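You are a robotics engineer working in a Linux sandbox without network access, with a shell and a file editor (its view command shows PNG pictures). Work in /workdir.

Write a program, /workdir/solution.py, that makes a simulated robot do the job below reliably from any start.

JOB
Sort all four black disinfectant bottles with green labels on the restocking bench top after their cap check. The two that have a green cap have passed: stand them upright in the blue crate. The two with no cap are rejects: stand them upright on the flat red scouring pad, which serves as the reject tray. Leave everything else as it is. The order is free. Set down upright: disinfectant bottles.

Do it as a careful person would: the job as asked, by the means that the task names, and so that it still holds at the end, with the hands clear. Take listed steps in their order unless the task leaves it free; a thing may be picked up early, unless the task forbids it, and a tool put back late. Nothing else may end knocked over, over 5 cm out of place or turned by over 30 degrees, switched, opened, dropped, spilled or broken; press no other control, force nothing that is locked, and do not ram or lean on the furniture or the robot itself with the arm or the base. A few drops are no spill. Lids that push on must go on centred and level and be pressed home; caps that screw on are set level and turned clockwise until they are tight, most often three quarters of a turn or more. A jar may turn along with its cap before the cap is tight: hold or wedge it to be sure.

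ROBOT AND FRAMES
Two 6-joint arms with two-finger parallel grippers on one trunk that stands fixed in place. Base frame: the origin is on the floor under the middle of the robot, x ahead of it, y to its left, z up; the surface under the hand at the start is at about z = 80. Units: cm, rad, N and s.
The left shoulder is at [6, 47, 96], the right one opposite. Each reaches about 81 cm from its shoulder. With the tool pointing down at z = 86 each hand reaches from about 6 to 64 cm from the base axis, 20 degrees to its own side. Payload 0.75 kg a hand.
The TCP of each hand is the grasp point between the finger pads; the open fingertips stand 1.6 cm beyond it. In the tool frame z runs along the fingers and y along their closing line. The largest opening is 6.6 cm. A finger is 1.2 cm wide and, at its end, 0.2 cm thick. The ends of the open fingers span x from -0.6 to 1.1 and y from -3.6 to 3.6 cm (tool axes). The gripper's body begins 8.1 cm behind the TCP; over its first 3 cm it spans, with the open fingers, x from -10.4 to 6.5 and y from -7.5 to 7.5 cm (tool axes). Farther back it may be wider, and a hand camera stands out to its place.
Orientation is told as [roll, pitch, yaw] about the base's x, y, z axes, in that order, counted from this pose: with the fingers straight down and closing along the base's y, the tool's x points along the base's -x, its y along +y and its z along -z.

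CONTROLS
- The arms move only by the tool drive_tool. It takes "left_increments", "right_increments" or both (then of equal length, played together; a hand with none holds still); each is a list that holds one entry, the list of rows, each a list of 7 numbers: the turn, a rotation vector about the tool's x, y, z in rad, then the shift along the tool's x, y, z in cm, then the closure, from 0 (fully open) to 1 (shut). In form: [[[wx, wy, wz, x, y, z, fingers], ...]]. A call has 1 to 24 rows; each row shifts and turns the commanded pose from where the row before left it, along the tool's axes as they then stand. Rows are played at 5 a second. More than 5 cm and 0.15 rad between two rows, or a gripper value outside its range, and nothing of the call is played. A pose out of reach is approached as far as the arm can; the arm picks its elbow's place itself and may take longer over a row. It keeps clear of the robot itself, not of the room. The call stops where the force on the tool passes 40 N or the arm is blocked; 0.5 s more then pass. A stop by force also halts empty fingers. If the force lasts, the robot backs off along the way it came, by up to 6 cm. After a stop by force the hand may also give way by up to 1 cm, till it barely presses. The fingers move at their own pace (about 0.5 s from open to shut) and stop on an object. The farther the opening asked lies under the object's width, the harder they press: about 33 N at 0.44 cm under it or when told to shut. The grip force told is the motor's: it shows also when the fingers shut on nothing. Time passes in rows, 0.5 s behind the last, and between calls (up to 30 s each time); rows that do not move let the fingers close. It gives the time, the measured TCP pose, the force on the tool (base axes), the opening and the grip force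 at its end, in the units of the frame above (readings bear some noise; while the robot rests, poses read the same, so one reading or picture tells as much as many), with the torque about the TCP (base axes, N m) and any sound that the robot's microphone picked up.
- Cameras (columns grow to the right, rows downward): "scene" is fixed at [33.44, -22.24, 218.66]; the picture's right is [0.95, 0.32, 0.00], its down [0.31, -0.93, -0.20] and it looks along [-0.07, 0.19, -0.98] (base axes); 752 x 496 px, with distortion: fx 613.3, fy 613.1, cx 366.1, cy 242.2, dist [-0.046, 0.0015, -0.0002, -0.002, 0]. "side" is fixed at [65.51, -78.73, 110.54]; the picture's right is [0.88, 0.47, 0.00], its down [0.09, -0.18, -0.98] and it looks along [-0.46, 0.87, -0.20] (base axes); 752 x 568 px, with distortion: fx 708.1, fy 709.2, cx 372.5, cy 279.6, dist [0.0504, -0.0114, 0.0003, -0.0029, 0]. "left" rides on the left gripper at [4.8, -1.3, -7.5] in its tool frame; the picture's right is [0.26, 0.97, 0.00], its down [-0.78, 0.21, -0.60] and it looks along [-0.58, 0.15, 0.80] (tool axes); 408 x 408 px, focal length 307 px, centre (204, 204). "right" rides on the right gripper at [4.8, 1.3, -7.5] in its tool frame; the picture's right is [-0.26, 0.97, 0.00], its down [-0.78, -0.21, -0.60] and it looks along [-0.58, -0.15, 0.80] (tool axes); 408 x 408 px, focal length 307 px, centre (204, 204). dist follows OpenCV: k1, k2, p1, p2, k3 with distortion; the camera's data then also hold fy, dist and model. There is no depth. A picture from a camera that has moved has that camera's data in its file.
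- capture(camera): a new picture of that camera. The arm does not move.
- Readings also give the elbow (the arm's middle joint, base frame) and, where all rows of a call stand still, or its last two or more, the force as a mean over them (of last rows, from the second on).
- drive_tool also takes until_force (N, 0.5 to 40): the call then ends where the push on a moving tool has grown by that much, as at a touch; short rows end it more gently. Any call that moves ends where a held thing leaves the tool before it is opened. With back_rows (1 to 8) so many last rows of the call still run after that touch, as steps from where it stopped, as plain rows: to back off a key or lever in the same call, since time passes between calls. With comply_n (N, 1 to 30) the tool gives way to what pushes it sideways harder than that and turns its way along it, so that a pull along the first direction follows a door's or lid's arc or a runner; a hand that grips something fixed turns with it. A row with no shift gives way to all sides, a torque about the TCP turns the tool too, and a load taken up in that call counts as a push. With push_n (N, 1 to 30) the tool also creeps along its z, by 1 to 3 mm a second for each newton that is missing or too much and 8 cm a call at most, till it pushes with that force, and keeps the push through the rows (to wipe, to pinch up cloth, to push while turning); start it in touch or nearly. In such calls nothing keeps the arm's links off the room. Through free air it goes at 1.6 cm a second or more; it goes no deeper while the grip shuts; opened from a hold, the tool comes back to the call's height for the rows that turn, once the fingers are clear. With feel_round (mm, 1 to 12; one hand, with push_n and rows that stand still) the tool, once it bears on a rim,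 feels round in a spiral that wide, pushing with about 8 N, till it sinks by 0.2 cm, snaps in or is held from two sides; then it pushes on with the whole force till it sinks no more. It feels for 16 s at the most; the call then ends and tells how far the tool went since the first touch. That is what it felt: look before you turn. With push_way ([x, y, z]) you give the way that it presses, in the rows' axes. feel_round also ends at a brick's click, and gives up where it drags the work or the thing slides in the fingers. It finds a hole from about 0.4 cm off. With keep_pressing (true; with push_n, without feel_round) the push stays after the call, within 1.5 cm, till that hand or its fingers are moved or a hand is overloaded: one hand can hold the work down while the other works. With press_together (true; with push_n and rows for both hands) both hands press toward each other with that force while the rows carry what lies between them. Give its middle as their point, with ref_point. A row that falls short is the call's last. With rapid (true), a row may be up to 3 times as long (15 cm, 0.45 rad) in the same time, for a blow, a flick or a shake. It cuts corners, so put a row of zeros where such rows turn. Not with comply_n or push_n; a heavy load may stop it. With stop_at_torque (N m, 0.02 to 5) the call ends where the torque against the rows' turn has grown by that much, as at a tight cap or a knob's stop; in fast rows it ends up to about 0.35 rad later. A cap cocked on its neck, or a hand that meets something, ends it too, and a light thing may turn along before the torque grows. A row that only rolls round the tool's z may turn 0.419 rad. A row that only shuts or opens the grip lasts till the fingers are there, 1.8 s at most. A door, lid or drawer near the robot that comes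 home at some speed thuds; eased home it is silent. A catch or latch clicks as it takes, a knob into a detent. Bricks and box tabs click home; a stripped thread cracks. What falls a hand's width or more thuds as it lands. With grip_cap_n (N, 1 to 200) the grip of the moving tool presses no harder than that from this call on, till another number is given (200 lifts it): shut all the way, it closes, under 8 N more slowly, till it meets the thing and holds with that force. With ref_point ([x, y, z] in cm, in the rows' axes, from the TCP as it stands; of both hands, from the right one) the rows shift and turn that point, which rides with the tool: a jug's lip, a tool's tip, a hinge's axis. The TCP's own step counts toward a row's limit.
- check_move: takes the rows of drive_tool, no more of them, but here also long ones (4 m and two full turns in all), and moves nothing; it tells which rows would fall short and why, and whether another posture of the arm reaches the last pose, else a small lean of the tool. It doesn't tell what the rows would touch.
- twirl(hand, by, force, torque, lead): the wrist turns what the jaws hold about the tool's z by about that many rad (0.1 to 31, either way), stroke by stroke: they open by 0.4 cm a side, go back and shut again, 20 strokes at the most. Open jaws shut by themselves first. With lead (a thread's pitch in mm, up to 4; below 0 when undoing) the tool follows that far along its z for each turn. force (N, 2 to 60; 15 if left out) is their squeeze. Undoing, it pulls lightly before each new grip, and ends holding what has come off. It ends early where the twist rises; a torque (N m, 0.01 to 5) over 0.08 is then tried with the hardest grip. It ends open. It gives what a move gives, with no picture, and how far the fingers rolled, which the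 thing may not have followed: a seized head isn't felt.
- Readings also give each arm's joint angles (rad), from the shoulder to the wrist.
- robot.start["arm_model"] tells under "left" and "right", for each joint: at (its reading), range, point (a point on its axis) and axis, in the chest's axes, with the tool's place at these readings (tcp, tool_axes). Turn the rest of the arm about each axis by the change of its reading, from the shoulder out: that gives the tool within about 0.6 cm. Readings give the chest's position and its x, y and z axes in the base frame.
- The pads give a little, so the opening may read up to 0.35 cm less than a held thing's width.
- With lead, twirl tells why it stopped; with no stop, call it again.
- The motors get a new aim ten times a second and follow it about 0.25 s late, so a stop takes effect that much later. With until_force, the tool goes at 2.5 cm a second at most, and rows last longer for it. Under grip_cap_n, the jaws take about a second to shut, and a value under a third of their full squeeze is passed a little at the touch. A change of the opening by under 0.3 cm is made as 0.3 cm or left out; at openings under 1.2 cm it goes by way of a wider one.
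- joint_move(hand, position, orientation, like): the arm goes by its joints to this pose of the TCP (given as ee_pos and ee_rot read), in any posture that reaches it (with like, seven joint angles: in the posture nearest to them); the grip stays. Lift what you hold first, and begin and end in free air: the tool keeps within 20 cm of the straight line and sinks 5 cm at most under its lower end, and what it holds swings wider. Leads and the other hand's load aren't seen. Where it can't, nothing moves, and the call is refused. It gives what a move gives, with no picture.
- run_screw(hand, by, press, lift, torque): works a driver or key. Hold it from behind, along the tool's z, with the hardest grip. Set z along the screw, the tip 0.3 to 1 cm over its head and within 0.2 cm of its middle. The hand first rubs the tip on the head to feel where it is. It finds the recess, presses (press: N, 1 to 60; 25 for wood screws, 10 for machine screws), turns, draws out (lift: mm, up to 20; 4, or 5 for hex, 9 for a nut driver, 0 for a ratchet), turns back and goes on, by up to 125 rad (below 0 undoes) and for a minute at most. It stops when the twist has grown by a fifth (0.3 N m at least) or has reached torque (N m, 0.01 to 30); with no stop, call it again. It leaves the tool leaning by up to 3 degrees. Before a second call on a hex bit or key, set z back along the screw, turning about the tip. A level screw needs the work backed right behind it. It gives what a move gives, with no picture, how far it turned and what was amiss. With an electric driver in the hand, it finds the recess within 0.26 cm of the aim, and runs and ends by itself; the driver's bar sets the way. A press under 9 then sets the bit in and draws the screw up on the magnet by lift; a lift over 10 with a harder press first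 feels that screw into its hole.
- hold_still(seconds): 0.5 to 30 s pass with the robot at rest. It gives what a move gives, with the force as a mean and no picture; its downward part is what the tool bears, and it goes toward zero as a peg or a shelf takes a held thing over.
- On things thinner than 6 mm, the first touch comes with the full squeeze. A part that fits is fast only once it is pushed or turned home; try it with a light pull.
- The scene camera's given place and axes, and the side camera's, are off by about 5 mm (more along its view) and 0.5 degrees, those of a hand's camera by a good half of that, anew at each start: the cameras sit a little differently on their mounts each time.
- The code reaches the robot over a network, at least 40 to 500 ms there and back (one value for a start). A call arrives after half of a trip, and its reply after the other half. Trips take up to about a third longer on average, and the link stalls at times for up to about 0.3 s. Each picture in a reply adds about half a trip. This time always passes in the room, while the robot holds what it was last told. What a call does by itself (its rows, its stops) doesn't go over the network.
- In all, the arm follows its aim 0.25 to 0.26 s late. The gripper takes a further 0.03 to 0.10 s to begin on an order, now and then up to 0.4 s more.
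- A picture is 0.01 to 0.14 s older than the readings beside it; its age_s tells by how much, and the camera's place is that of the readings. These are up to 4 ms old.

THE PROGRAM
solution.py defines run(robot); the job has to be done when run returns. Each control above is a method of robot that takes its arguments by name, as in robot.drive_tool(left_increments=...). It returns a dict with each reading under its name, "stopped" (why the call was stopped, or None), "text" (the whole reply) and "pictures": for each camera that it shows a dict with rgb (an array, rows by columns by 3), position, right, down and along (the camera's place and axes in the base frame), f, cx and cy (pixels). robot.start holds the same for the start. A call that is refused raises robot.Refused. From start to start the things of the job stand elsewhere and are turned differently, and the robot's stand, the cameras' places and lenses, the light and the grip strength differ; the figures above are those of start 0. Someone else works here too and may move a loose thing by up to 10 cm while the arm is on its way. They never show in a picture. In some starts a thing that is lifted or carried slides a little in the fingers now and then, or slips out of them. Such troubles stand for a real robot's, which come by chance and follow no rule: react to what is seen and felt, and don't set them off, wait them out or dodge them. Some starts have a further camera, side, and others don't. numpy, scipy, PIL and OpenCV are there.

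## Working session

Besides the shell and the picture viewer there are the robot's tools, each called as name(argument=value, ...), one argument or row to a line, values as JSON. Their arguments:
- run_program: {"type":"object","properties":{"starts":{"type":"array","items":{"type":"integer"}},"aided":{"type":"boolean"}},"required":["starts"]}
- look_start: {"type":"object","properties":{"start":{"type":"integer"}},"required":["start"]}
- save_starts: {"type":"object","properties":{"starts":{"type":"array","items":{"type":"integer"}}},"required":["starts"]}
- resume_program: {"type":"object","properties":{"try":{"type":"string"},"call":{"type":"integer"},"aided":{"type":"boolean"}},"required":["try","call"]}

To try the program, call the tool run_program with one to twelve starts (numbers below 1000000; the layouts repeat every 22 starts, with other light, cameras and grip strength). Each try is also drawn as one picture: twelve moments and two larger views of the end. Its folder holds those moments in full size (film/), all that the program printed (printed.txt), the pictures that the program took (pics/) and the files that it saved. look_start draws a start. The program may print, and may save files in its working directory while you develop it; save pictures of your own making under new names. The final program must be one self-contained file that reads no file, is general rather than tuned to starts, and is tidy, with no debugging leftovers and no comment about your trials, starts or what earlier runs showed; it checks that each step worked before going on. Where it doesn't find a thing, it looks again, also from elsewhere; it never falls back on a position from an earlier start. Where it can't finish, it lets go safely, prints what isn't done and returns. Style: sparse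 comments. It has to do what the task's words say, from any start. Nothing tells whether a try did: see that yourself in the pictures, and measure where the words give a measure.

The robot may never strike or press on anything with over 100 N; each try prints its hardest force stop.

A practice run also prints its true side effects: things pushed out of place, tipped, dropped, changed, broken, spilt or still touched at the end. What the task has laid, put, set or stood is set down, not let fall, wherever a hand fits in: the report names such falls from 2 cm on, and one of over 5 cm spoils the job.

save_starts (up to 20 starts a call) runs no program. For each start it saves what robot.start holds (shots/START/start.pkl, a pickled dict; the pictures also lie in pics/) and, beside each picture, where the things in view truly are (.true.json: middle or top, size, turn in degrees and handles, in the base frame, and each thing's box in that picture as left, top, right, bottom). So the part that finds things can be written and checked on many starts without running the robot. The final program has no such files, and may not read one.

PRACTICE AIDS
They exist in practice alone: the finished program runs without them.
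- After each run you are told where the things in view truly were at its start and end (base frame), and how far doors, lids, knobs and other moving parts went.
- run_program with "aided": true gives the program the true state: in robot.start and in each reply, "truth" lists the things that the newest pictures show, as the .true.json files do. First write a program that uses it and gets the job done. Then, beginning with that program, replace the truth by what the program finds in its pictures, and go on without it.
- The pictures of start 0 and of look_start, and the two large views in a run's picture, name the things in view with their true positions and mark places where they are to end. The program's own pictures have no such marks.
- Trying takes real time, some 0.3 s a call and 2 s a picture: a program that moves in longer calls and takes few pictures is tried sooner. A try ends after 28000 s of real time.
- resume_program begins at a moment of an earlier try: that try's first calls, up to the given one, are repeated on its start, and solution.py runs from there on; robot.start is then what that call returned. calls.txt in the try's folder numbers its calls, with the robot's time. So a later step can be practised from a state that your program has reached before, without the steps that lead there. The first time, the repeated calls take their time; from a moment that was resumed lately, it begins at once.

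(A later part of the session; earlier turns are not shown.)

```bash
cd /workdir; mkdir -p dev; cat > dev/summ.py <<'E'
import pickle,json,glob,sys,os
import numpy as np
for s in range(int(sys.argv[1]),int(sys.argv[2])):
    d=pickle.load(open(f'shots/{s}/start.pkl','rb'))
    T={}
    for f in glob.glob(f'shots/{s}/pics/*.true.json'):
        for t in json.load(open(f))['things']:
            T[(t['name'],tuple(t.get('centre',t.get('top'))))]=t
    print('==',s,list(d['pictures']),'L',d['left_ee_pos'],'R',d['right_ee_pos'],'scene',d['pictures']['scene']['position'],d['pictures']['scene']['rgb'].shape,d['pictures']['scene']['f'],'chest',d['chest position'])
    for k in sorted(T):
        t=T[k]
        if 'cap' in k[0] or 'button' in k[0]: print('     ',k); continue
        print('  ',k,t.get('size'),t.get('yaw'),t.get('foot_top_z'))
E
python3 dev/summ.py 0 24
```

```text
== 0 ['scene', 'right', 'left', 'side'] L [36.11, 21.08, 101.13] R [33.98, -9.91, 101.0] scene [ 33.44 -22.24 218.66] (496, 752, 3) 613.3 chest [-0.02, 0.01, 95.98]
   ('crate', (48.5, 18.4, 81.2)) [30.2, 22.2] 90.0 None
      ('kitchen scale tare button', (69.7, -22.5, 81.9))
   ('measuring jug', (69.8, 4.9, 87.2)) [17.3, 12.0, 14.5] 90.0 [80.0, 94.5]
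   ('pine disinfectant bottle', (27.2, 32.2, 89.3)) [6.2, 6.2, 18.6] 85.0 [80.0, 98.6]
   ('pine disinfectant bottle', (29.6, -6.7, 89.3)) [6.2, 6.2, 18.6] -13.0 [80.0, 98.6]
   ('pine disinfectant bottle', (29.9, 2.4, 89.3)) [6.2, 6.2, 18.6] -165.0 [80.0, 98.6]
   ('pine disinfectant bottle', (32.3, -29.0, 89.3)) [6.2, 6.2, 18.6] -145.0 [80.0, 98.6]
      ('pine disinfectant cap', (27.2, 32.2, 97.9))
      ('pine disinfectant cap', (29.9, 2.4, 97.9))
   ('plastic crate', (48.5, 18.4, 86.0)) [34.0, 26.0, 12.0] 90.0 [80.0, 92.0]
   ('scouring pad', (45.7, -10.4, 80.5)) [15.0, 10.0, 0.9] -49.0 [80.0, 80.9]
== 1 ['scene', 'right', 'left', 'side'] L [32.52, 13.94, 101.12] R [26.4, -11.98, 107.55] scene [ 80.45  58.33 154.29] (496, 752, 3) 590.1 chest [-0.01, 0.0, 96.0]
   ('crate', (56.0, 24.5, 81.2)) [30.2, 22.2] -90.0 None
   ('pine disinfectant bottle', (31.3, 7.8, 89.3)) [6.2, 6.2, 18.6] 23.0 [80.0, 98.6]
   ('pine disinfectant bottle', (34.9, -14.0, 89.3)) [6.2, 6.2, 18.6] 48.0 [80.0, 98.6]
   ('pine disinfectant bottle', (36.1, 17.2, 89.3)) [6.2, 6.2, 18.6] 158.0 [80.0, 98.6]
   ('pine disinfectant bottle', (42.5, 0.0, 89.3)) [6.2, 6.2, 18.6] 77.0 [80.0, 98.6]
      ('pine disinfectant cap', (31.3, 7.8, 97.9))
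      ('pine disinfectant cap', (36.1, 17.2, 97.9))
   ('plastic crate', (56.0, 24.5, 86.0)) [34.0, 26.0, 12.0] -90.0 [80.0, 92.0]
   ('scouring pad', (50.6, -22.2, 80.5)) [15.0, 10.0, 0.9] -115.0 [80.0, 80.9]
== 2 ['scene', 'right', 'left', 'side'] L [26.52, 11.83, 109.21] R [32.83, -13.27, 101.11] scene [ 81.44 -42.49 160.24] (496, 752, 3) 471.5 chest [-0.01, 0.01, 96.0]
   ('crate', (56.0, 22.8, 81.2)) [30.2, 22.2] -90.0 None
   ('pine disinfectant bottle', (29.4, 4.8, 89.3)) [6.2, 6.2, 18.6] 150.0 [80.0, 98.6]
   ('pine disinfectant bottle', (29.4, 15.7, 89.3)) [6.2, 6.2, 18.6] 73.0 [80.0, 98.6]
   ('pine disinfectant bottle', (40.9, -16.8, 89.3)) [6.2, 6.2, 18.6] -68.0 [80.0, 98.6]
   ('pine disinfectant bottle', (47.1, -0.5, 89.3)) [6.2, 6.2, 18.6] -75.0 [80.0, 98.6]
      ('pine disinfectant cap', (29.4, 4.8, 97.9))
      ('pine disinfectant cap', (29.4, 15.7, 97.9))
   ('plastic crate', (56.0, 22.8, 86.0)) [34.0, 26.0, 12.0] -90.0 [80.0, 92.0]
   ('scouring pad', (60.7, -13.7, 80.5)) [15.0, 10.0, 0.9] 22.0 [80.0, 80.9]
== 3 ['scene', 'right', 'left', 'side'] L [35.34, 22.34, 105.98] R [27.9, -7.74, 105.6] scene [ 80.03 -51.62 156.48] (496, 752, 3) 492.1 chest [0.02, 0.0, 95.99]
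   ('crate', (54.4, 27.0, 81.2)) [30.2, 22.2] 82.0 None
   ('pine disinfectant bottle', (27.8, 16.3, 89.3)) [6.2, 6.2, 18.6] 13.0 [80.0, 98.6]
   ('pine disinfectant bottle', (30.6, 27.3, 89.3)) [6.2, 6.2, 18.6] 108.0 [80.0, 98.6]
   ('pine disinfectant bottle', (31.6, -24.9, 89.3)) [6.2, 6.2, 18.6] -100.0 [80.0, 98.6]
   ('pine disinfectant bottle', (33.9, 0.3, 89.3)) [6.2, 6.2, 18.6] -94.0 [80.0, 98.6]
      ('pine disinfectant cap', (27.8, 16.3, 97.9))
      ('pine disinfectant cap', (30.6, 27.3, 97.9))
   ('plastic crate', (54.4, 27.0, 86.0)) [34.0, 26.0, 12.0] 82.0 [80.0, 92.0]
   ('scouring pad', (63.4, -7.3, 80.5)) [15.0, 10.0, 0.9] -169.0 [80.0, 80.9]
== 4 ['scene', 'right', 'left', 'side'] L [33.96, 9.95, 100.99] R [26.99, -10.6, 108.34] scene [ 59.86 -63.47 154.12] (496, 752, 3) 517.3 chest [-0.01, -0.0, 95.99]
   ('crate', (56.0, 23.1, 81.2)) [30.2, 22.2] -91.0 None
   ('pine disinfectant bottle', (33.7, -14.1, 89.3)) [6.2, 6.2, 18.6] -110.0 [80.0, 98.6]
   ('pine disinfectant bottle', (34.4, 25.8, 89.3)) [6.2, 6.2, 18.6] -89.0 [80.0, 98.6]
   ('pine disinfectant bottle', (42.5, -34.6, 89.3)) [6.2, 6.2, 18.6] -32.0 [80.0, 98.6]
   ('pine disinfectant bottle', (48.3, 1.0, 89.3)) [6.2, 6.2, 18.6] -6.0 [80.0, 98.6]
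      ('pine disinfectant cap', (34.4, 25.8, 97.9))
      ('pine disinfectant cap', (48.3, 1.0, 97.9))
   ('plastic crate', (56.0, 23.1, 86.0)) [34.0, 26.0, 12.0] -91.0 [80.0, 92.0]
   ('scouring pad', (49.0, -17.4, 80.5)) [15.0, 10.0, 0.9] -121.0 [80.0, 80.9]
== 5 ['scene', 'right', 'left', 'side'] L [26.41, 11.94, 109.03] R [37.66, -18.18, 101.08] scene [ 86.18  56.98 154.94] (496, 752, 3) 548.3 chest [-0.01, 0.0, 95.99]
   ('crate', (63.5, 24.0, 81.2)) [30.2, 22.2] -163.0 None
   ('measuring jug', (77.5, -4.1, 87.2)) [17.3, 12.0, 14.5] 90.0 [80.0, 94.5]
   ('pine disinfectant bottle', (31.9, -19.3, 89.3)) [6.2, 6.2, 18.6] -10.0 [80.0, 98.6]
   ('pine disinfectant bottle', (33.2, -2.4, 89.3)) [6.2, 6.2, 18.6] -135.0 [80.0, 98.6]
   ('pine disinfectant bottle', (33.5, 16.0, 89.3)) [6.2, 6.2, 18.6] 67.0 [80.0, 98.6]
   ('pine disinfectant bottle', (47.3, -27.5, 89.3)) [6.2, 6.2, 18.6] 132.0 [80.0, 98.6]
      ('pine disinfectant cap', (33.2, -2.4, 97.9))
      ('pine disinfectant cap', (33.5, 16.0, 97.9))
   ('scouring pad', (52.9, -11.3, 80.5)) [15.0, 10.0, 0.9] 61.0 [80.0, 80.9]
== 6 ['scene', 'right', 'left', 'side'] L [37.49, 18.59, 101.11] R [33.19, -12.26, 101.06] scene [ 64.71  65.88 156.99] (496, 752, 3) 614.4 chest [-0.0, 0.01, 95.98]
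   ('crate', (53.3, 22.0, 81.2)) [30.2, 22.2] -90.0 None
   ('measuring jug', (74.8, 5.0, 87.2)) [17.3, 12.0, 14.5] 90.0 [80.0, 94.5]
   ('pine disinfectant bottle', (32.3, 25.2, 89.3)) [6.2, 6.2, 18.6] -69.0 [80.0, 98.6]
   ('pine disinfectant bottle', (33.8, 2.9, 89.3)) [6.2, 6.2, 18.6] 164.0 [80.0, 98.6]
   ('pine disinfectant bottle', (39.4, -14.5, 89.3)) [6.2, 6.2, 18.6] -158.0 [80.0, 98.6]
   ('pine disinfectant bottle', (41.8, -24.0, 89.3)) [6.2, 6.2, 18.6] -154.0 [80.0, 98.6]
      ('pine disinfectant cap', (32.3, 25.2, 97.9))
      ('pine disinfectant cap', (33.8, 2.9, 97.9))
   ('plastic crate', (53.3, 22.0, 86.0)) [34.0, 26.0, 12.0] -90.0 [80.0, 92.0]
   ('scouring pad', (54.9, -22.8, 80.5)) [15.0, 10.0, 0.9] 0.0 [80.0, 80.9]
== 7 ['scene', 'right', 'left', 'side'] L [34.73, 7.03, 103.09] R [30.2, -18.54, 111.81] scene [ 78.27  49.83 166.2 ] (496, 752, 3) 483.9 chest [0.0, -0.02, 96.01]
   ('crate', (60.9, 25.0, 81.2)) [30.2, 22.2] -15.0 None
   ('pine disinfectant bottle', (32.6, 24.4, 89.3)) [6.2, 6.2, 18.6] 72.0 [80.0, 98.6]
   ('pine disinfectant bottle', (36.9, -40.6, 89.3)) [6.2, 6.2, 18.6] -159.0 [80.0, 98.6]
   ('pine disinfectant bottle', (38.4, -5.1, 89.3)) [6.2, 6.2, 18.6] 120.0 [80.0, 98.6]
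   ('pine disinfectant bottle', (45.5, -14.9, 89.3)) [6.2, 6.2, 18.6] -10.0 [80.0, 98.6]
      ('pine disinfectant cap', (32.6, 24.4, 97.9))
      ('pine disinfectant cap', (38.4, -5.1, 97.9))
   ('plastic crate', (60.9, 25.0, 86.0)) [34.0, 26.0, 12.0] -15.0 [80.0, 92.0]
   ('scouring pad', (55.9, -32.9, 80.5)) [15.0, 10.0, 0.9] 171.0 [80.0, 80.9]
== 8 ['scene', 'right', 'left', 'side'] L [32.8, 13.36, 101.05] R [31.13, -16.92, 108.29] scene [ 66.86 -70.44 139.77] (496, 752, 3) 603.7 chest [-0.0, -0.01, 96.0]
   ('crate', (51.5, 17.0, 81.2)) [30.2, 22.2] -90.0 None
   ('measuring jug', (73.0, -0.1, 87.2)) [17.3, 12.0, 14.5] 90.0 [80.0, 94.5]
   ('pine disinfectant bottle', (28.2, 19.9, 89.3)) [6.2, 6.2, 18.6] -111.0 [80.0, 98.6]
   ('pine disinfectant bottle', (32.7, 5.7, 89.3)) [6.2, 6.2, 18.6] 155.0 [80.0, 98.6]
   ('pine disinfectant bottle', (33.4, -8.4, 89.3)) [6.2, 6.2, 18.6] -86.0 [80.0, 98.6]
   ('pine disinfectant bottle', (36.2, -36.0, 89.3)) [6.2, 6.2, 18.6] -151.0 [80.0, 98.6]
      ('pine disinfectant cap', (28.2, 19.9, 97.9))
      ('pine disinfectant cap', (32.7, 5.7, 97.9))
   ('plastic crate', (51.5, 17.0, 86.0)) [34.0, 26.0, 12.0] -90.0 [80.0, 92.0]
   ('scouring pad', (47.5, -13.2, 80.5)) [15.0, 10.0, 0.9] -118.0 [80.0, 80.9]
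== 9 ['scene', 'right', 'left', 'side'] L [32.63, 13.73, 101.08] R [32.03, -15.15, 104.3] scene [ 66.95 -66.88 156.3 ] (496, 752, 3) 533.2 chest [0.01, 0.01, 96.0]
   ('crate', (65.5, 31.6, 81.2)) [30.2, 22.2] 87.0 None
   ('pine disinfectant bottle', (32.1, -32.1, 89.3)) [6.2, 6.2, 18.6] -48.0 [80.0, 98.6]
   ('pine disinfectant bottle', (33.9, -9.4, 89.3)) [6.2, 6.2, 18.6] 14.0 [80.0, 98.6]
   ('pine disinfectant bottle', (38.5, 13.6, 89.3)) [6.2, 6.2, 18.6] -171.0 [80.0, 98.6]
   ('pine disinfectant bottle', (46.3, -8.7, 89.3)) [6.2, 6.2, 18.6] 123.0 [80.0, 98.6]
      ('pine disinfectant cap', (33.9, -9.4, 97.9))
      ('pine disinfectant cap', (38.5, 13.6, 97.9))
   ('plastic crate', (65.5, 31.6, 86.0)) [34.0, 26.0, 12.0] 87.0 [80.0, 92.0]
   ('scouring pad', (62.5, -13.7, 80.5)) [15.0, 10.0, 0.9] -62.0 [80.0, 80.9]
== 10 ['scene', 'right', 'left', 'side'] L [28.6, 5.11, 104.52] R [40.93, -32.06, 103.59] scene [ 52.11  63.7  150.2 ] (496, 752, 3) 579.8 chest [-0.0, -0.02, 96.0]
   ('bathroom cleaner bottle', (60.0, -65.0, 92.1)) [8.3, 4.5, 24.3] -95.0 [80.0, 104.3]
      ('bathroom cleaner cap', (60.0, -65.0, 104.0))
   ('crate', (57.9, 7.3, 81.2)) [30.2, 22.2] 91.0 None
   ('pine disinfectant bottle', (32.8, 10.2, 89.3)) [6.2, 6.2, 18.6] -45.0 [80.0, 98.6]
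   ('pine disinfectant bottle', (34.8, -19.3, 89.3)) [6.2, 6.2, 18.6] -104.0 [80.0, 98.6]
   ('pine disinfectant bottle', (39.5, -2.2, 89.3)) [6.2, 6.2, 18.6] -75.0 [80.0, 98.6]
   ('pine disinfectant bottle', (49.9, -25.4, 89.3)) [6.2, 6.2, 18.6] -179.0 [80.0, 98.6]
      ('pine disinfectant cap', (32.8, 10.2, 97.9))
      ('pine disinfectant cap', (39.5, -2.2, 97.9))
   ('plastic crate', (57.9, 7.3, 86.0)) [34.0, 26.0, 12.0] 91.0 [80.0, 92.0]
   ('scouring pad', (61.8, -37.1, 80.5)) [15.0, 10.0, 0.9] -82.0 [80.0, 80.9]
== 11 ['scene', 'right', 'left', 'side'] L [28.23, 6.61, 106.63] R [36.71, -20.0, 101.07] scene [ 82.49  43.16 169.87] (496, 752, 3) 509.3 chest [0.01, -0.0, 96.0]
   ('crate', (61.0, 21.3, 81.2)) [30.2, 22.2] -90.0 None
   ('pine disinfectant bottle', (31.2, -5.5, 89.3)) [6.2, 6.2, 18.6] -157.0 [80.0, 98.6]
   ('pine disinfectant bottle', (33.1, 12.3, 89.3)) [6.2, 6.2, 18.6] 142.0 [80.0, 98.6]
   ('pine disinfectant bottle', (34.9, -28.9, 89.3)) [6.2, 6.2, 18.6] 95.0 [80.0, 98.6]
   ('pine disinfectant bottle', (43.3, -10.3, 89.3)) [6.2, 6.2, 18.6] -40.0 [80.0, 98.6]
      ('pine disinfectant cap', (31.2, -5.5, 97.9))
      ('pine disinfectant cap', (33.1, 12.3, 97.9))
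   ('plastic crate', (61.0, 21.3, 86.0)) [34.0, 26.0, 12.0] -90.0 [80.0, 92.0]
   ('scouring pad', (65.1, -22.1, 80.5)) [15.0, 10.0, 0.9] 80.0 [80.0, 80.9]
== 12 ['scene', 'right', 'left', 'side'] L [29.31, 19.86, 113.55] R [34.29, -8.78, 100.97] scene [ 67.81  57.72 160.64] (496, 752, 3) 577.0 chest [-0.02, 0.01, 96.0]
   ('crate', (60.2, 19.1, 81.2)) [30.2, 22.2] -92.0 None
   ('pine disinfectant bottle', (36.9, 33.4, 89.3)) [6.2, 6.2, 18.6] -142.0 [80.0, 98.6]
   ('pine disinfectant bottle', (37.3, 9.6, 89.3)) [6.2, 6.2, 18.6] -64.0 [80.0, 98.6]
   ('pine disinfectant bottle', (39.4, -6.0, 89.3)) [6.2, 6.2, 18.6] -65.0 [80.0, 98.6]
   ('pine disinfectant bottle', (44.0, -21.6, 89.3)) [6.2, 6.2, 18.6] 84.0 [80.0, 98.6]
      ('pine disinfectant cap', (36.9, 33.4, 97.9))
      ('pine disinfectant cap', (37.3, 9.6, 97.9))
   ('plastic crate', (60.2, 19.1, 86.0)) [34.0, 26.0, 12.0] -92.0 [80.0, 92.0]
   ('scouring pad', (61.6, -7.4, 80.5)) [15.0, 10.0, 0.9] 158.0 [80.0, 80.9]
== 13 ['scene', 'right', 'left', 'side'] L [37.78, 17.91, 101.1] R [32.78, -13.44, 101.06] scene [  5.16 -83.9  228.66] (496, 752, 3) 654.1 chest [-0.01, 0.01, 95.99]
   ('crate', (60.5, 27.7, 81.2)) [30.2, 22.2] 85.0 None
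   ('pine disinfectant bottle', (30.7, 4.3, 89.3)) [6.2, 6.2, 18.6] -86.0 [80.0, 98.6]
   ('pine disinfectant bottle', (33.7, 17.0, 89.3)) [6.2, 6.2, 18.6] -166.0 [80.0, 98.6]
   ('pine disinfectant bottle', (41.0, -14.8, 89.3)) [6.2, 6.2, 18.6] -129.0 [80.0, 98.6]
   ('pine disinfectant bottle', (44.1, 3.1, 89.3)) [6.2, 6.2, 18.6] -114.0 [80.0, 98.6]
      ('pine disinfectant cap', (30.7, 4.3, 97.9))
      ('pine disinfectant cap', (33.7, 17.0, 97.9))
   ('plastic crate', (60.5, 27.7, 86.0)) [34.0, 26.0, 12.0] 85.0 [80.0, 92.0]
   ('scouring pad', (65.1, -5.1, 80.5)) [15.0, 10.0, 0.9] -54.0 [80.0, 80.9]
== 14 ['scene', 'right', 'left', 'side'] L [33.48, 11.59, 105.21] R [27.48, -9.19, 107.25] scene [ 35.03 -32.04 180.52] (496, 752, 3) 540.1 chest [0.0, 0.0, 96.01]
   ('crate', (55.8, 23.7, 81.2)) [30.2, 22.2] 88.0 None
   ('pine disinfectant bottle', (28.8, -26.5, 89.3)) [6.2, 6.2, 18.6] -108.0 [80.0, 98.6]
   ('pine disinfectant bottle', (29.2, 23.1, 89.3)) [6.2, 6.2, 18.6] 136.0 [80.0, 98.6]
   ('pine disinfectant bottle', (32.5, 3.6, 89.3)) [6.2, 6.2, 18.6] 106.0 [80.0, 98.6]
   ('pine disinfectant bottle', (45.3, -17.6, 89.3)) [6.2, 6.2, 18.6] -87.0 [80.0, 98.6]
      ('pine disinfectant cap', (29.2, 23.1, 97.9))
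      ('pine disinfectant cap', (32.5, 3.6, 97.9))
   ('plastic crate', (55.8, 23.7, 86.0)) [34.0, 26.0, 12.0] 88.0 [80.0, 92.0]
   ('scouring pad', (58.8, -10.6, 80.5)) [15.0, 10.0, 0.9] 20.0 [80.0, 80.9]
== 15 ['scene', 'right', 'left', 'side'] L [34.5, 8.09, 104.25] R [40.79, -33.45, 107.46] scene [ 43.59  -9.72 184.2 ] (496, 752, 3) 477.9 chest [0.0, 0.01, 96.01]
   ('bathroom cleaner bottle', (55.0, -65.0, 92.1)) [8.3, 4.5, 24.3] -95.0 [80.0, 104.3]
      ('bathroom cleaner cap', (55.0, -65.0, 104.0))
   ('crate', (52.3, 17.0, 81.2)) [30.2, 22.2] -90.0 None
      ('kitchen scale tare button', (73.7, -27.5, 81.9))
   ('measuring jug', (73.8, 0.0, 87.2)) [17.3, 12.0, 14.5] 90.0 [80.0, 94.5]
   ('pine disinfectant bottle', (26.7, 11.4, 89.3)) [6.2, 6.2, 18.6] 72.0 [80.0, 98.6]
   ('pine disinfectant bottle', (28.4, -37.6, 89.3)) [6.2, 6.2, 18.6] 98.0 [80.0, 98.6]
   ('pine disinfectant bottle', (34.3, -5.3, 89.3)) [6.2, 6.2, 18.6] -18.0 [80.0, 98.6]
   ('pine disinfectant bottle', (35.4, -15.9, 89.3)) [6.2, 6.2, 18.6] 63.0 [80.0, 98.6]
      ('pine disinfectant cap', (26.7, 11.4, 97.9))
      ('pine disinfectant cap', (34.3, -5.3, 97.9))
   ('plastic crate', (52.3, 17.0, 86.0)) [34.0, 26.0, 12.0] -90.0 [80.0, 92.0]
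   ('print key', (76.7, -41.2, 82.8)) None None None
   ('scouring pad', (51.4, -23.4, 80.5)) [15.0, 10.0, 0.9] -124.0 [80.0, 80.9]
== 16 ['scene', 'right', 'left', 'side'] L [34.63, 69.22, 99.54] R [31.63, -15.97, 104.86] scene [ 48.61 -53.59 162.58] (496, 752, 3) 487.7 chest [-0.01, 0.0, 95.99]
   ('crate', (59.2, 29.9, 81.2)) [30.2, 22.2] 157.0 None
   ('pine disinfectant bottle', (29.2, -9.5, 89.3)) [6.2, 6.2, 18.6] 176.0 [80.0, 98.6]
   ('pine disinfectant bottle', (38.0, -14.3, 89.3)) [6.2, 6.2, 18.6] 57.0 [80.0, 98.6]
   ('pine disinfectant bottle', (40.0, -27.9, 89.3)) [6.2, 6.2, 18.6] 16.0 [80.0, 98.6]
   ('pine disinfectant bottle', (44.0, 5.4, 89.3)) [6.2, 6.2, 18.6] 13.0 [80.0, 98.6]
      ('pine disinfectant cap', (29.2, -9.5, 97.9))
      ('pine disinfectant cap', (44.0, 5.4, 97.9))
   ('scouring pad', (54.7, -7.2, 80.5)) [15.0, 10.0, 0.9] 9.0 [80.0, 80.9]
== 17 ['scene', 'right', 'left', 'side'] L [27.09, 10.42, 107.69] R [26.19, -12.5, 109.87] scene [ 39.77 -59.37 162.94] (496, 752, 3) 522.3 chest [-0.02, 0.01, 96.0]
   ('crate', (54.6, 22.0, 81.2)) [30.2, 22.2] -90.0 None
   ('pine disinfectant bottle', (32.6, 5.0, 89.3)) [6.2, 6.2, 18.6] 63.0 [80.0, 98.6]
   ('pine disinfectant bottle', (34.3, 30.0, 89.3)) [6.2, 6.2, 18.6] 170.0 [80.0, 98.6]
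   ('pine disinfectant bottle', (35.4, -14.8, 89.3)) [6.2, 6.2, 18.6] -61.0 [80.0, 98.6]
   ('pine disinfectant bottle', (39.0, -27.9, 89.3)) [6.2, 6.2, 18.6] -2.0 [80.0, 98.6]
      ('pine disinfectant cap', (32.6, 5.0, 97.9))
      ('pine disinfectant cap', (34.3, 30.0, 97.9))
   ('plastic crate', (54.6, 22.0, 86.0)) [34.0, 26.0, 12.0] -90.0 [80.0, 92.0]
   ('scouring pad', (59.5, -17.3, 80.5)) [15.0, 10.0, 0.9] 124.0 [80.0, 80.9]
== 18 ['scene', 'right', 'left', 'side'] L [28.74, 4.09, 105.76] R [35.6, -22.0, 105.86] scene [ 92.    57.26 158.11] (496, 752, 3) 551.8 chest [0.01, 0.01, 96.0]
   ('crate', (63.4, 24.8, 81.2)) [30.2, 22.2] 21.0 None
   ('pine disinfectant bottle', (32.8, 6.4, 89.3)) [6.2, 6.2, 18.6] 119.0 [80.0, 98.6]
   ('pine disinfectant bottle', (35.7, -12.1, 89.3)) [6.2, 6.2, 18.6] -70.0 [80.0, 98.6]
   ('pine disinfectant bottle', (40.2, -32.9, 89.3)) [6.2, 6.2, 18.6] 122.0 [80.0, 98.6]
   ('pine disinfectant bottle', (49.0, -17.2, 89.3)) [6.2, 6.2, 18.6] -88.0 [80.0, 98.6]
      ('pine disinfectant cap', (32.8, 6.4, 97.9))
      ('pine disinfectant cap', (35.7, -12.1, 97.9))
   ('scouring pad', (69.0, -25.7, 80.5)) [15.0, 10.0, 0.9] -11.0 [80.0, 80.9]
== 19 ['scene', 'right', 'left', 'side'] L [31.78, 15.79, 106.53] R [34.31, -8.6, 101.01] scene [ 51.39 -13.85 222.15] (496, 752, 3) 651.4 chest [-0.0, -0.01, 96.0]
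   ('crate', (62.0, 32.9, 81.2)) [30.2, 22.2] -93.0 None
   ('pine disinfectant bottle', (39.1, 26.3, 89.3)) [6.2, 6.2, 18.6] -159.0 [80.0, 98.6]
   ('pine disinfectant bottle', (41.8, -4.9, 89.3)) [6.2, 6.2, 18.6] 148.0 [80.0, 98.6]
   ('pine disinfectant bottle', (43.4, 5.0, 89.3)) [6.2, 6.2, 18.6] -48.0 [80.0, 98.6]
   ('pine disinfectant bottle', (45.0, -24.3, 89.3)) [6.2, 6.2, 18.6] -83.0 [80.0, 98.6]
      ('pine disinfectant cap', (39.1, 26.3, 97.9))
      ('pine disinfectant cap', (43.4, 5.0, 97.9))
   ('plastic crate', (62.0, 32.9, 86.0)) [34.0, 26.0, 12.0] -93.0 [80.0, 92.0]
   ('scouring pad', (58.9, -17.6, 80.5)) [15.0, 10.0, 0.9] 136.0 [80.0, 80.9]
== 20 ['scene', 'right', 'left', 'side'] L [32.92, 13.13, 101.09] R [32.21, -14.77, 103.17] scene [ 50.29 -61.61 159.86] (496, 752, 3) 552.2 chest [0.01, -0.0, 96.01]
   ('crate', (56.0, 17.9, 81.2)) [30.2, 22.2] -90.0 None
   ('pine disinfectant bottle', (33.6, 28.1, 89.3)) [6.2, 6.2, 18.6] -155.0 [80.0, 98.6]
   ('pine disinfectant bottle', (36.5, -10.9, 89.3)) [6.2, 6.2, 18.6] -174.0 [80.0, 98.6]
   ('pine disinfectant bottle', (41.1, -27.5, 89.3)) [6.2, 6.2, 18.6] 161.0 [80.0, 98.6]
   ('pine disinfectant bottle', (46.6, -16.9, 89.3)) [6.2, 6.2, 18.6] 76.0 [80.0, 98.6]
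      ('pine disinfectant cap', (33.6, 28.1, 97.9))
      ('pine disinfectant cap', (36.5, -10.9, 97.9))
   ('plastic crate', (56.0, 17.9, 86.0)) [34.0, 26.0, 12.0] -90.0 [80.0, 92.0]
   ('scouring pad', (63.4, -10.0, 80.5)) [15.0, 10.0, 0.9] -106.0 [80.0, 80.9]
== 21 ['scene', 'right', 'left', 'side'] L [29.1, 20.28, 111.72] R [32.78, -13.43, 101.08] scene [ 74.9  -29.06 166.28] (496, 752, 3) 475.4 chest [-0.0, -0.01, 95.99]
   ('crate', (55.4, 19.8, 81.2)) [30.2, 22.2] 85.0 None
   ('pine disinfectant bottle', (28.2, -4.8, 89.3)) [6.2, 6.2, 18.6] -59.0 [80.0, 98.6]
   ('pine disinfectant bottle', (29.3, 9.5, 89.3)) [6.2, 6.2, 18.6] -62.0 [80.0, 98.6]
   ('pine disinfectant bottle', (32.4, 20.5, 89.3)) [6.2, 6.2, 18.6] 40.0 [80.0, 98.6]
   ('pine disinfectant bottle', (38.5, -4.8, 89.3)) [6.2, 6.2, 18.6] 19.0 [80.0, 98.6]
      ('pine disinfectant cap', (29.3, 9.5, 97.9))
      ('pine disinfectant cap', (32.4, 20.5, 97.9))
   ('plastic crate', (55.4, 19.8, 86.0)) [34.0, 26.0, 12.0] 85.0 [80.0, 92.0]
   ('scouring pad', (55.9, -12.3, 80.5)) [15.0, 10.0, 0.9] 99.0 [80.0, 80.9]
== 22 ['scene', 'right', 'left', 'side'] L [33.22, 12.16, 104.2] R [33.92, -10.09, 101.06] scene [ 84.31   7.51 167.56] (496, 752, 3) 632.6 chest [-0.01, 0.0, 96.0]
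   ('crate', (48.5, 18.4, 81.2)) [30.2, 22.2] 90.0 None
      ('kitchen scale tare button', (69.7, -22.5, 81.9))
   ('measuring jug', (69.8, 4.9, 87.2)) [17.3, 12.0, 14.5] 90.0 [80.0, 94.5]
   ('pine disinfectant bottle', (27.2, 32.2, 89.3)) [6.2, 6.2, 18.6] 85.0 [80.0, 98.6]
   ('pine disinfectant bottle', (29.6, -6.7, 89.3)) [6.2, 6.2, 18.6] -13.0 [80.0, 98.6]
   ('pine disinfectant bottle', (29.9, 2.4, 89.3)) [6.2, 6.2, 18.6] -165.0 [80.0, 98.6]
   ('pine disinfectant bottle', (32.3, -29.0, 89.3)) [6.2, 6.2, 18.6] -145.0 [80.0, 98.6]
      ('pine disinfectant cap', (27.2, 32.2, 97.9))
      ('pine disinfectant cap', (29.9, 2.4, 97.9))
   ('plastic crate', (48.5, 18.4, 86.0)) [34.0, 26.0, 12.0] 90.0 [80.0, 92.0]
   ('scouring pad', (45.7, -10.4, 80.5)) [15.0, 10.0, 0.9] -49.0 [80.0, 80.9]
== 23 ['scene', 'right', 'left', 'side'] L [36.31, 20.76, 105.42] R [34.16, -9.33, 100.99] scene [ 85.04 -35.18 162.17] (496, 752, 3) 476.8 chest [0.02, -0.01, 96.01]
   ('crate', (56.0, 24.5, 81.2)) [30.2, 22.2] -90.0 None
   ('pine disinfectant bottle', (31.3, 7.8, 89.3)) [6.2, 6.2, 18.6] 23.0 [80.0, 98.6]
   ('pine disinfectant bottle', (34.9, -14.0, 89.3)) [6.2, 6.2, 18.6] 48.0 [80.0, 98.6]
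   ('pine disinfectant bottle', (36.1, 17.2, 89.3)) [6.2, 6.2, 18.6] 158.0 [80.0, 98.6]
   ('pine disinfectant bottle', (42.5, 0.0, 89.3)) [6.2, 6.2, 18.6] 77.0 [80.0, 98.6]
      ('pine disinfectant cap', (31.3, 7.8, 97.9))
      ('pine disinfectant cap', (36.1, 17.2, 97.9))
   ('plastic crate', (56.0, 24.5, 86.0)) [34.0, 26.0, 12.0] -90.0 [80.0, 92.0]
   ('scouring pad', (50.6, -22.2, 80.5)) [15.0, 10.0, 0.9] -115.0 [80.0, 80.9]
```

```bash
cd /workdir; cat > dev/mont.py <<'E'
import sys,cv2,numpy as np
def mont(files,out,cols,w=None,labels=None):
    ims=[cv2.imread(f) if isinstance(f,str) else f.copy() for f in files]
    if w: ims=[cv2.resize(i,(w,int(i.shape[0]*w/i.shape[1])),interpolation=cv2.INTER_AREA if w<i.shape[1] else cv2.INTER_CUBIC) for i in ims]
    H=max(i.shape[0] for i in ims);W=max(i.shape[1] for i in ims)
    rows=(len(ims)+cols-1)//cols
    M=np.zeros((rows*H,cols*W,3),np.uint8)
    for k,i in enumerate(ims):
        lab=labels[k] if labels else (files[k] if isinstance(files[k],str) else str(k))
        cv2.putText(i,str(lab)[-40:],(3,14),0,0.5,(0,255,255),1)
        M[k//cols*H:k//cols*H+i.shape[0],k%cols*W:k%cols*W+i.shape[1]]=i
    cv2.imwrite(out,M)
if __name__=='__main__':
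    mont(sys.argv[4:],sys.argv[1],int(sys.argv[2]),int(sys.argv[3]) or None)
E
python3 dev/mont.py dev/m1.png 3 660 shots/{1,2,3,4,5,6,7,8,9,10,11,12}/pics/000_scene.png
python3 dev/mont.py dev/m2.png 3 660 shots/{13,14,15,16,17,18,19,20,21,22,23,24}/pics/000_scene.png
```

```text
(no output)
```

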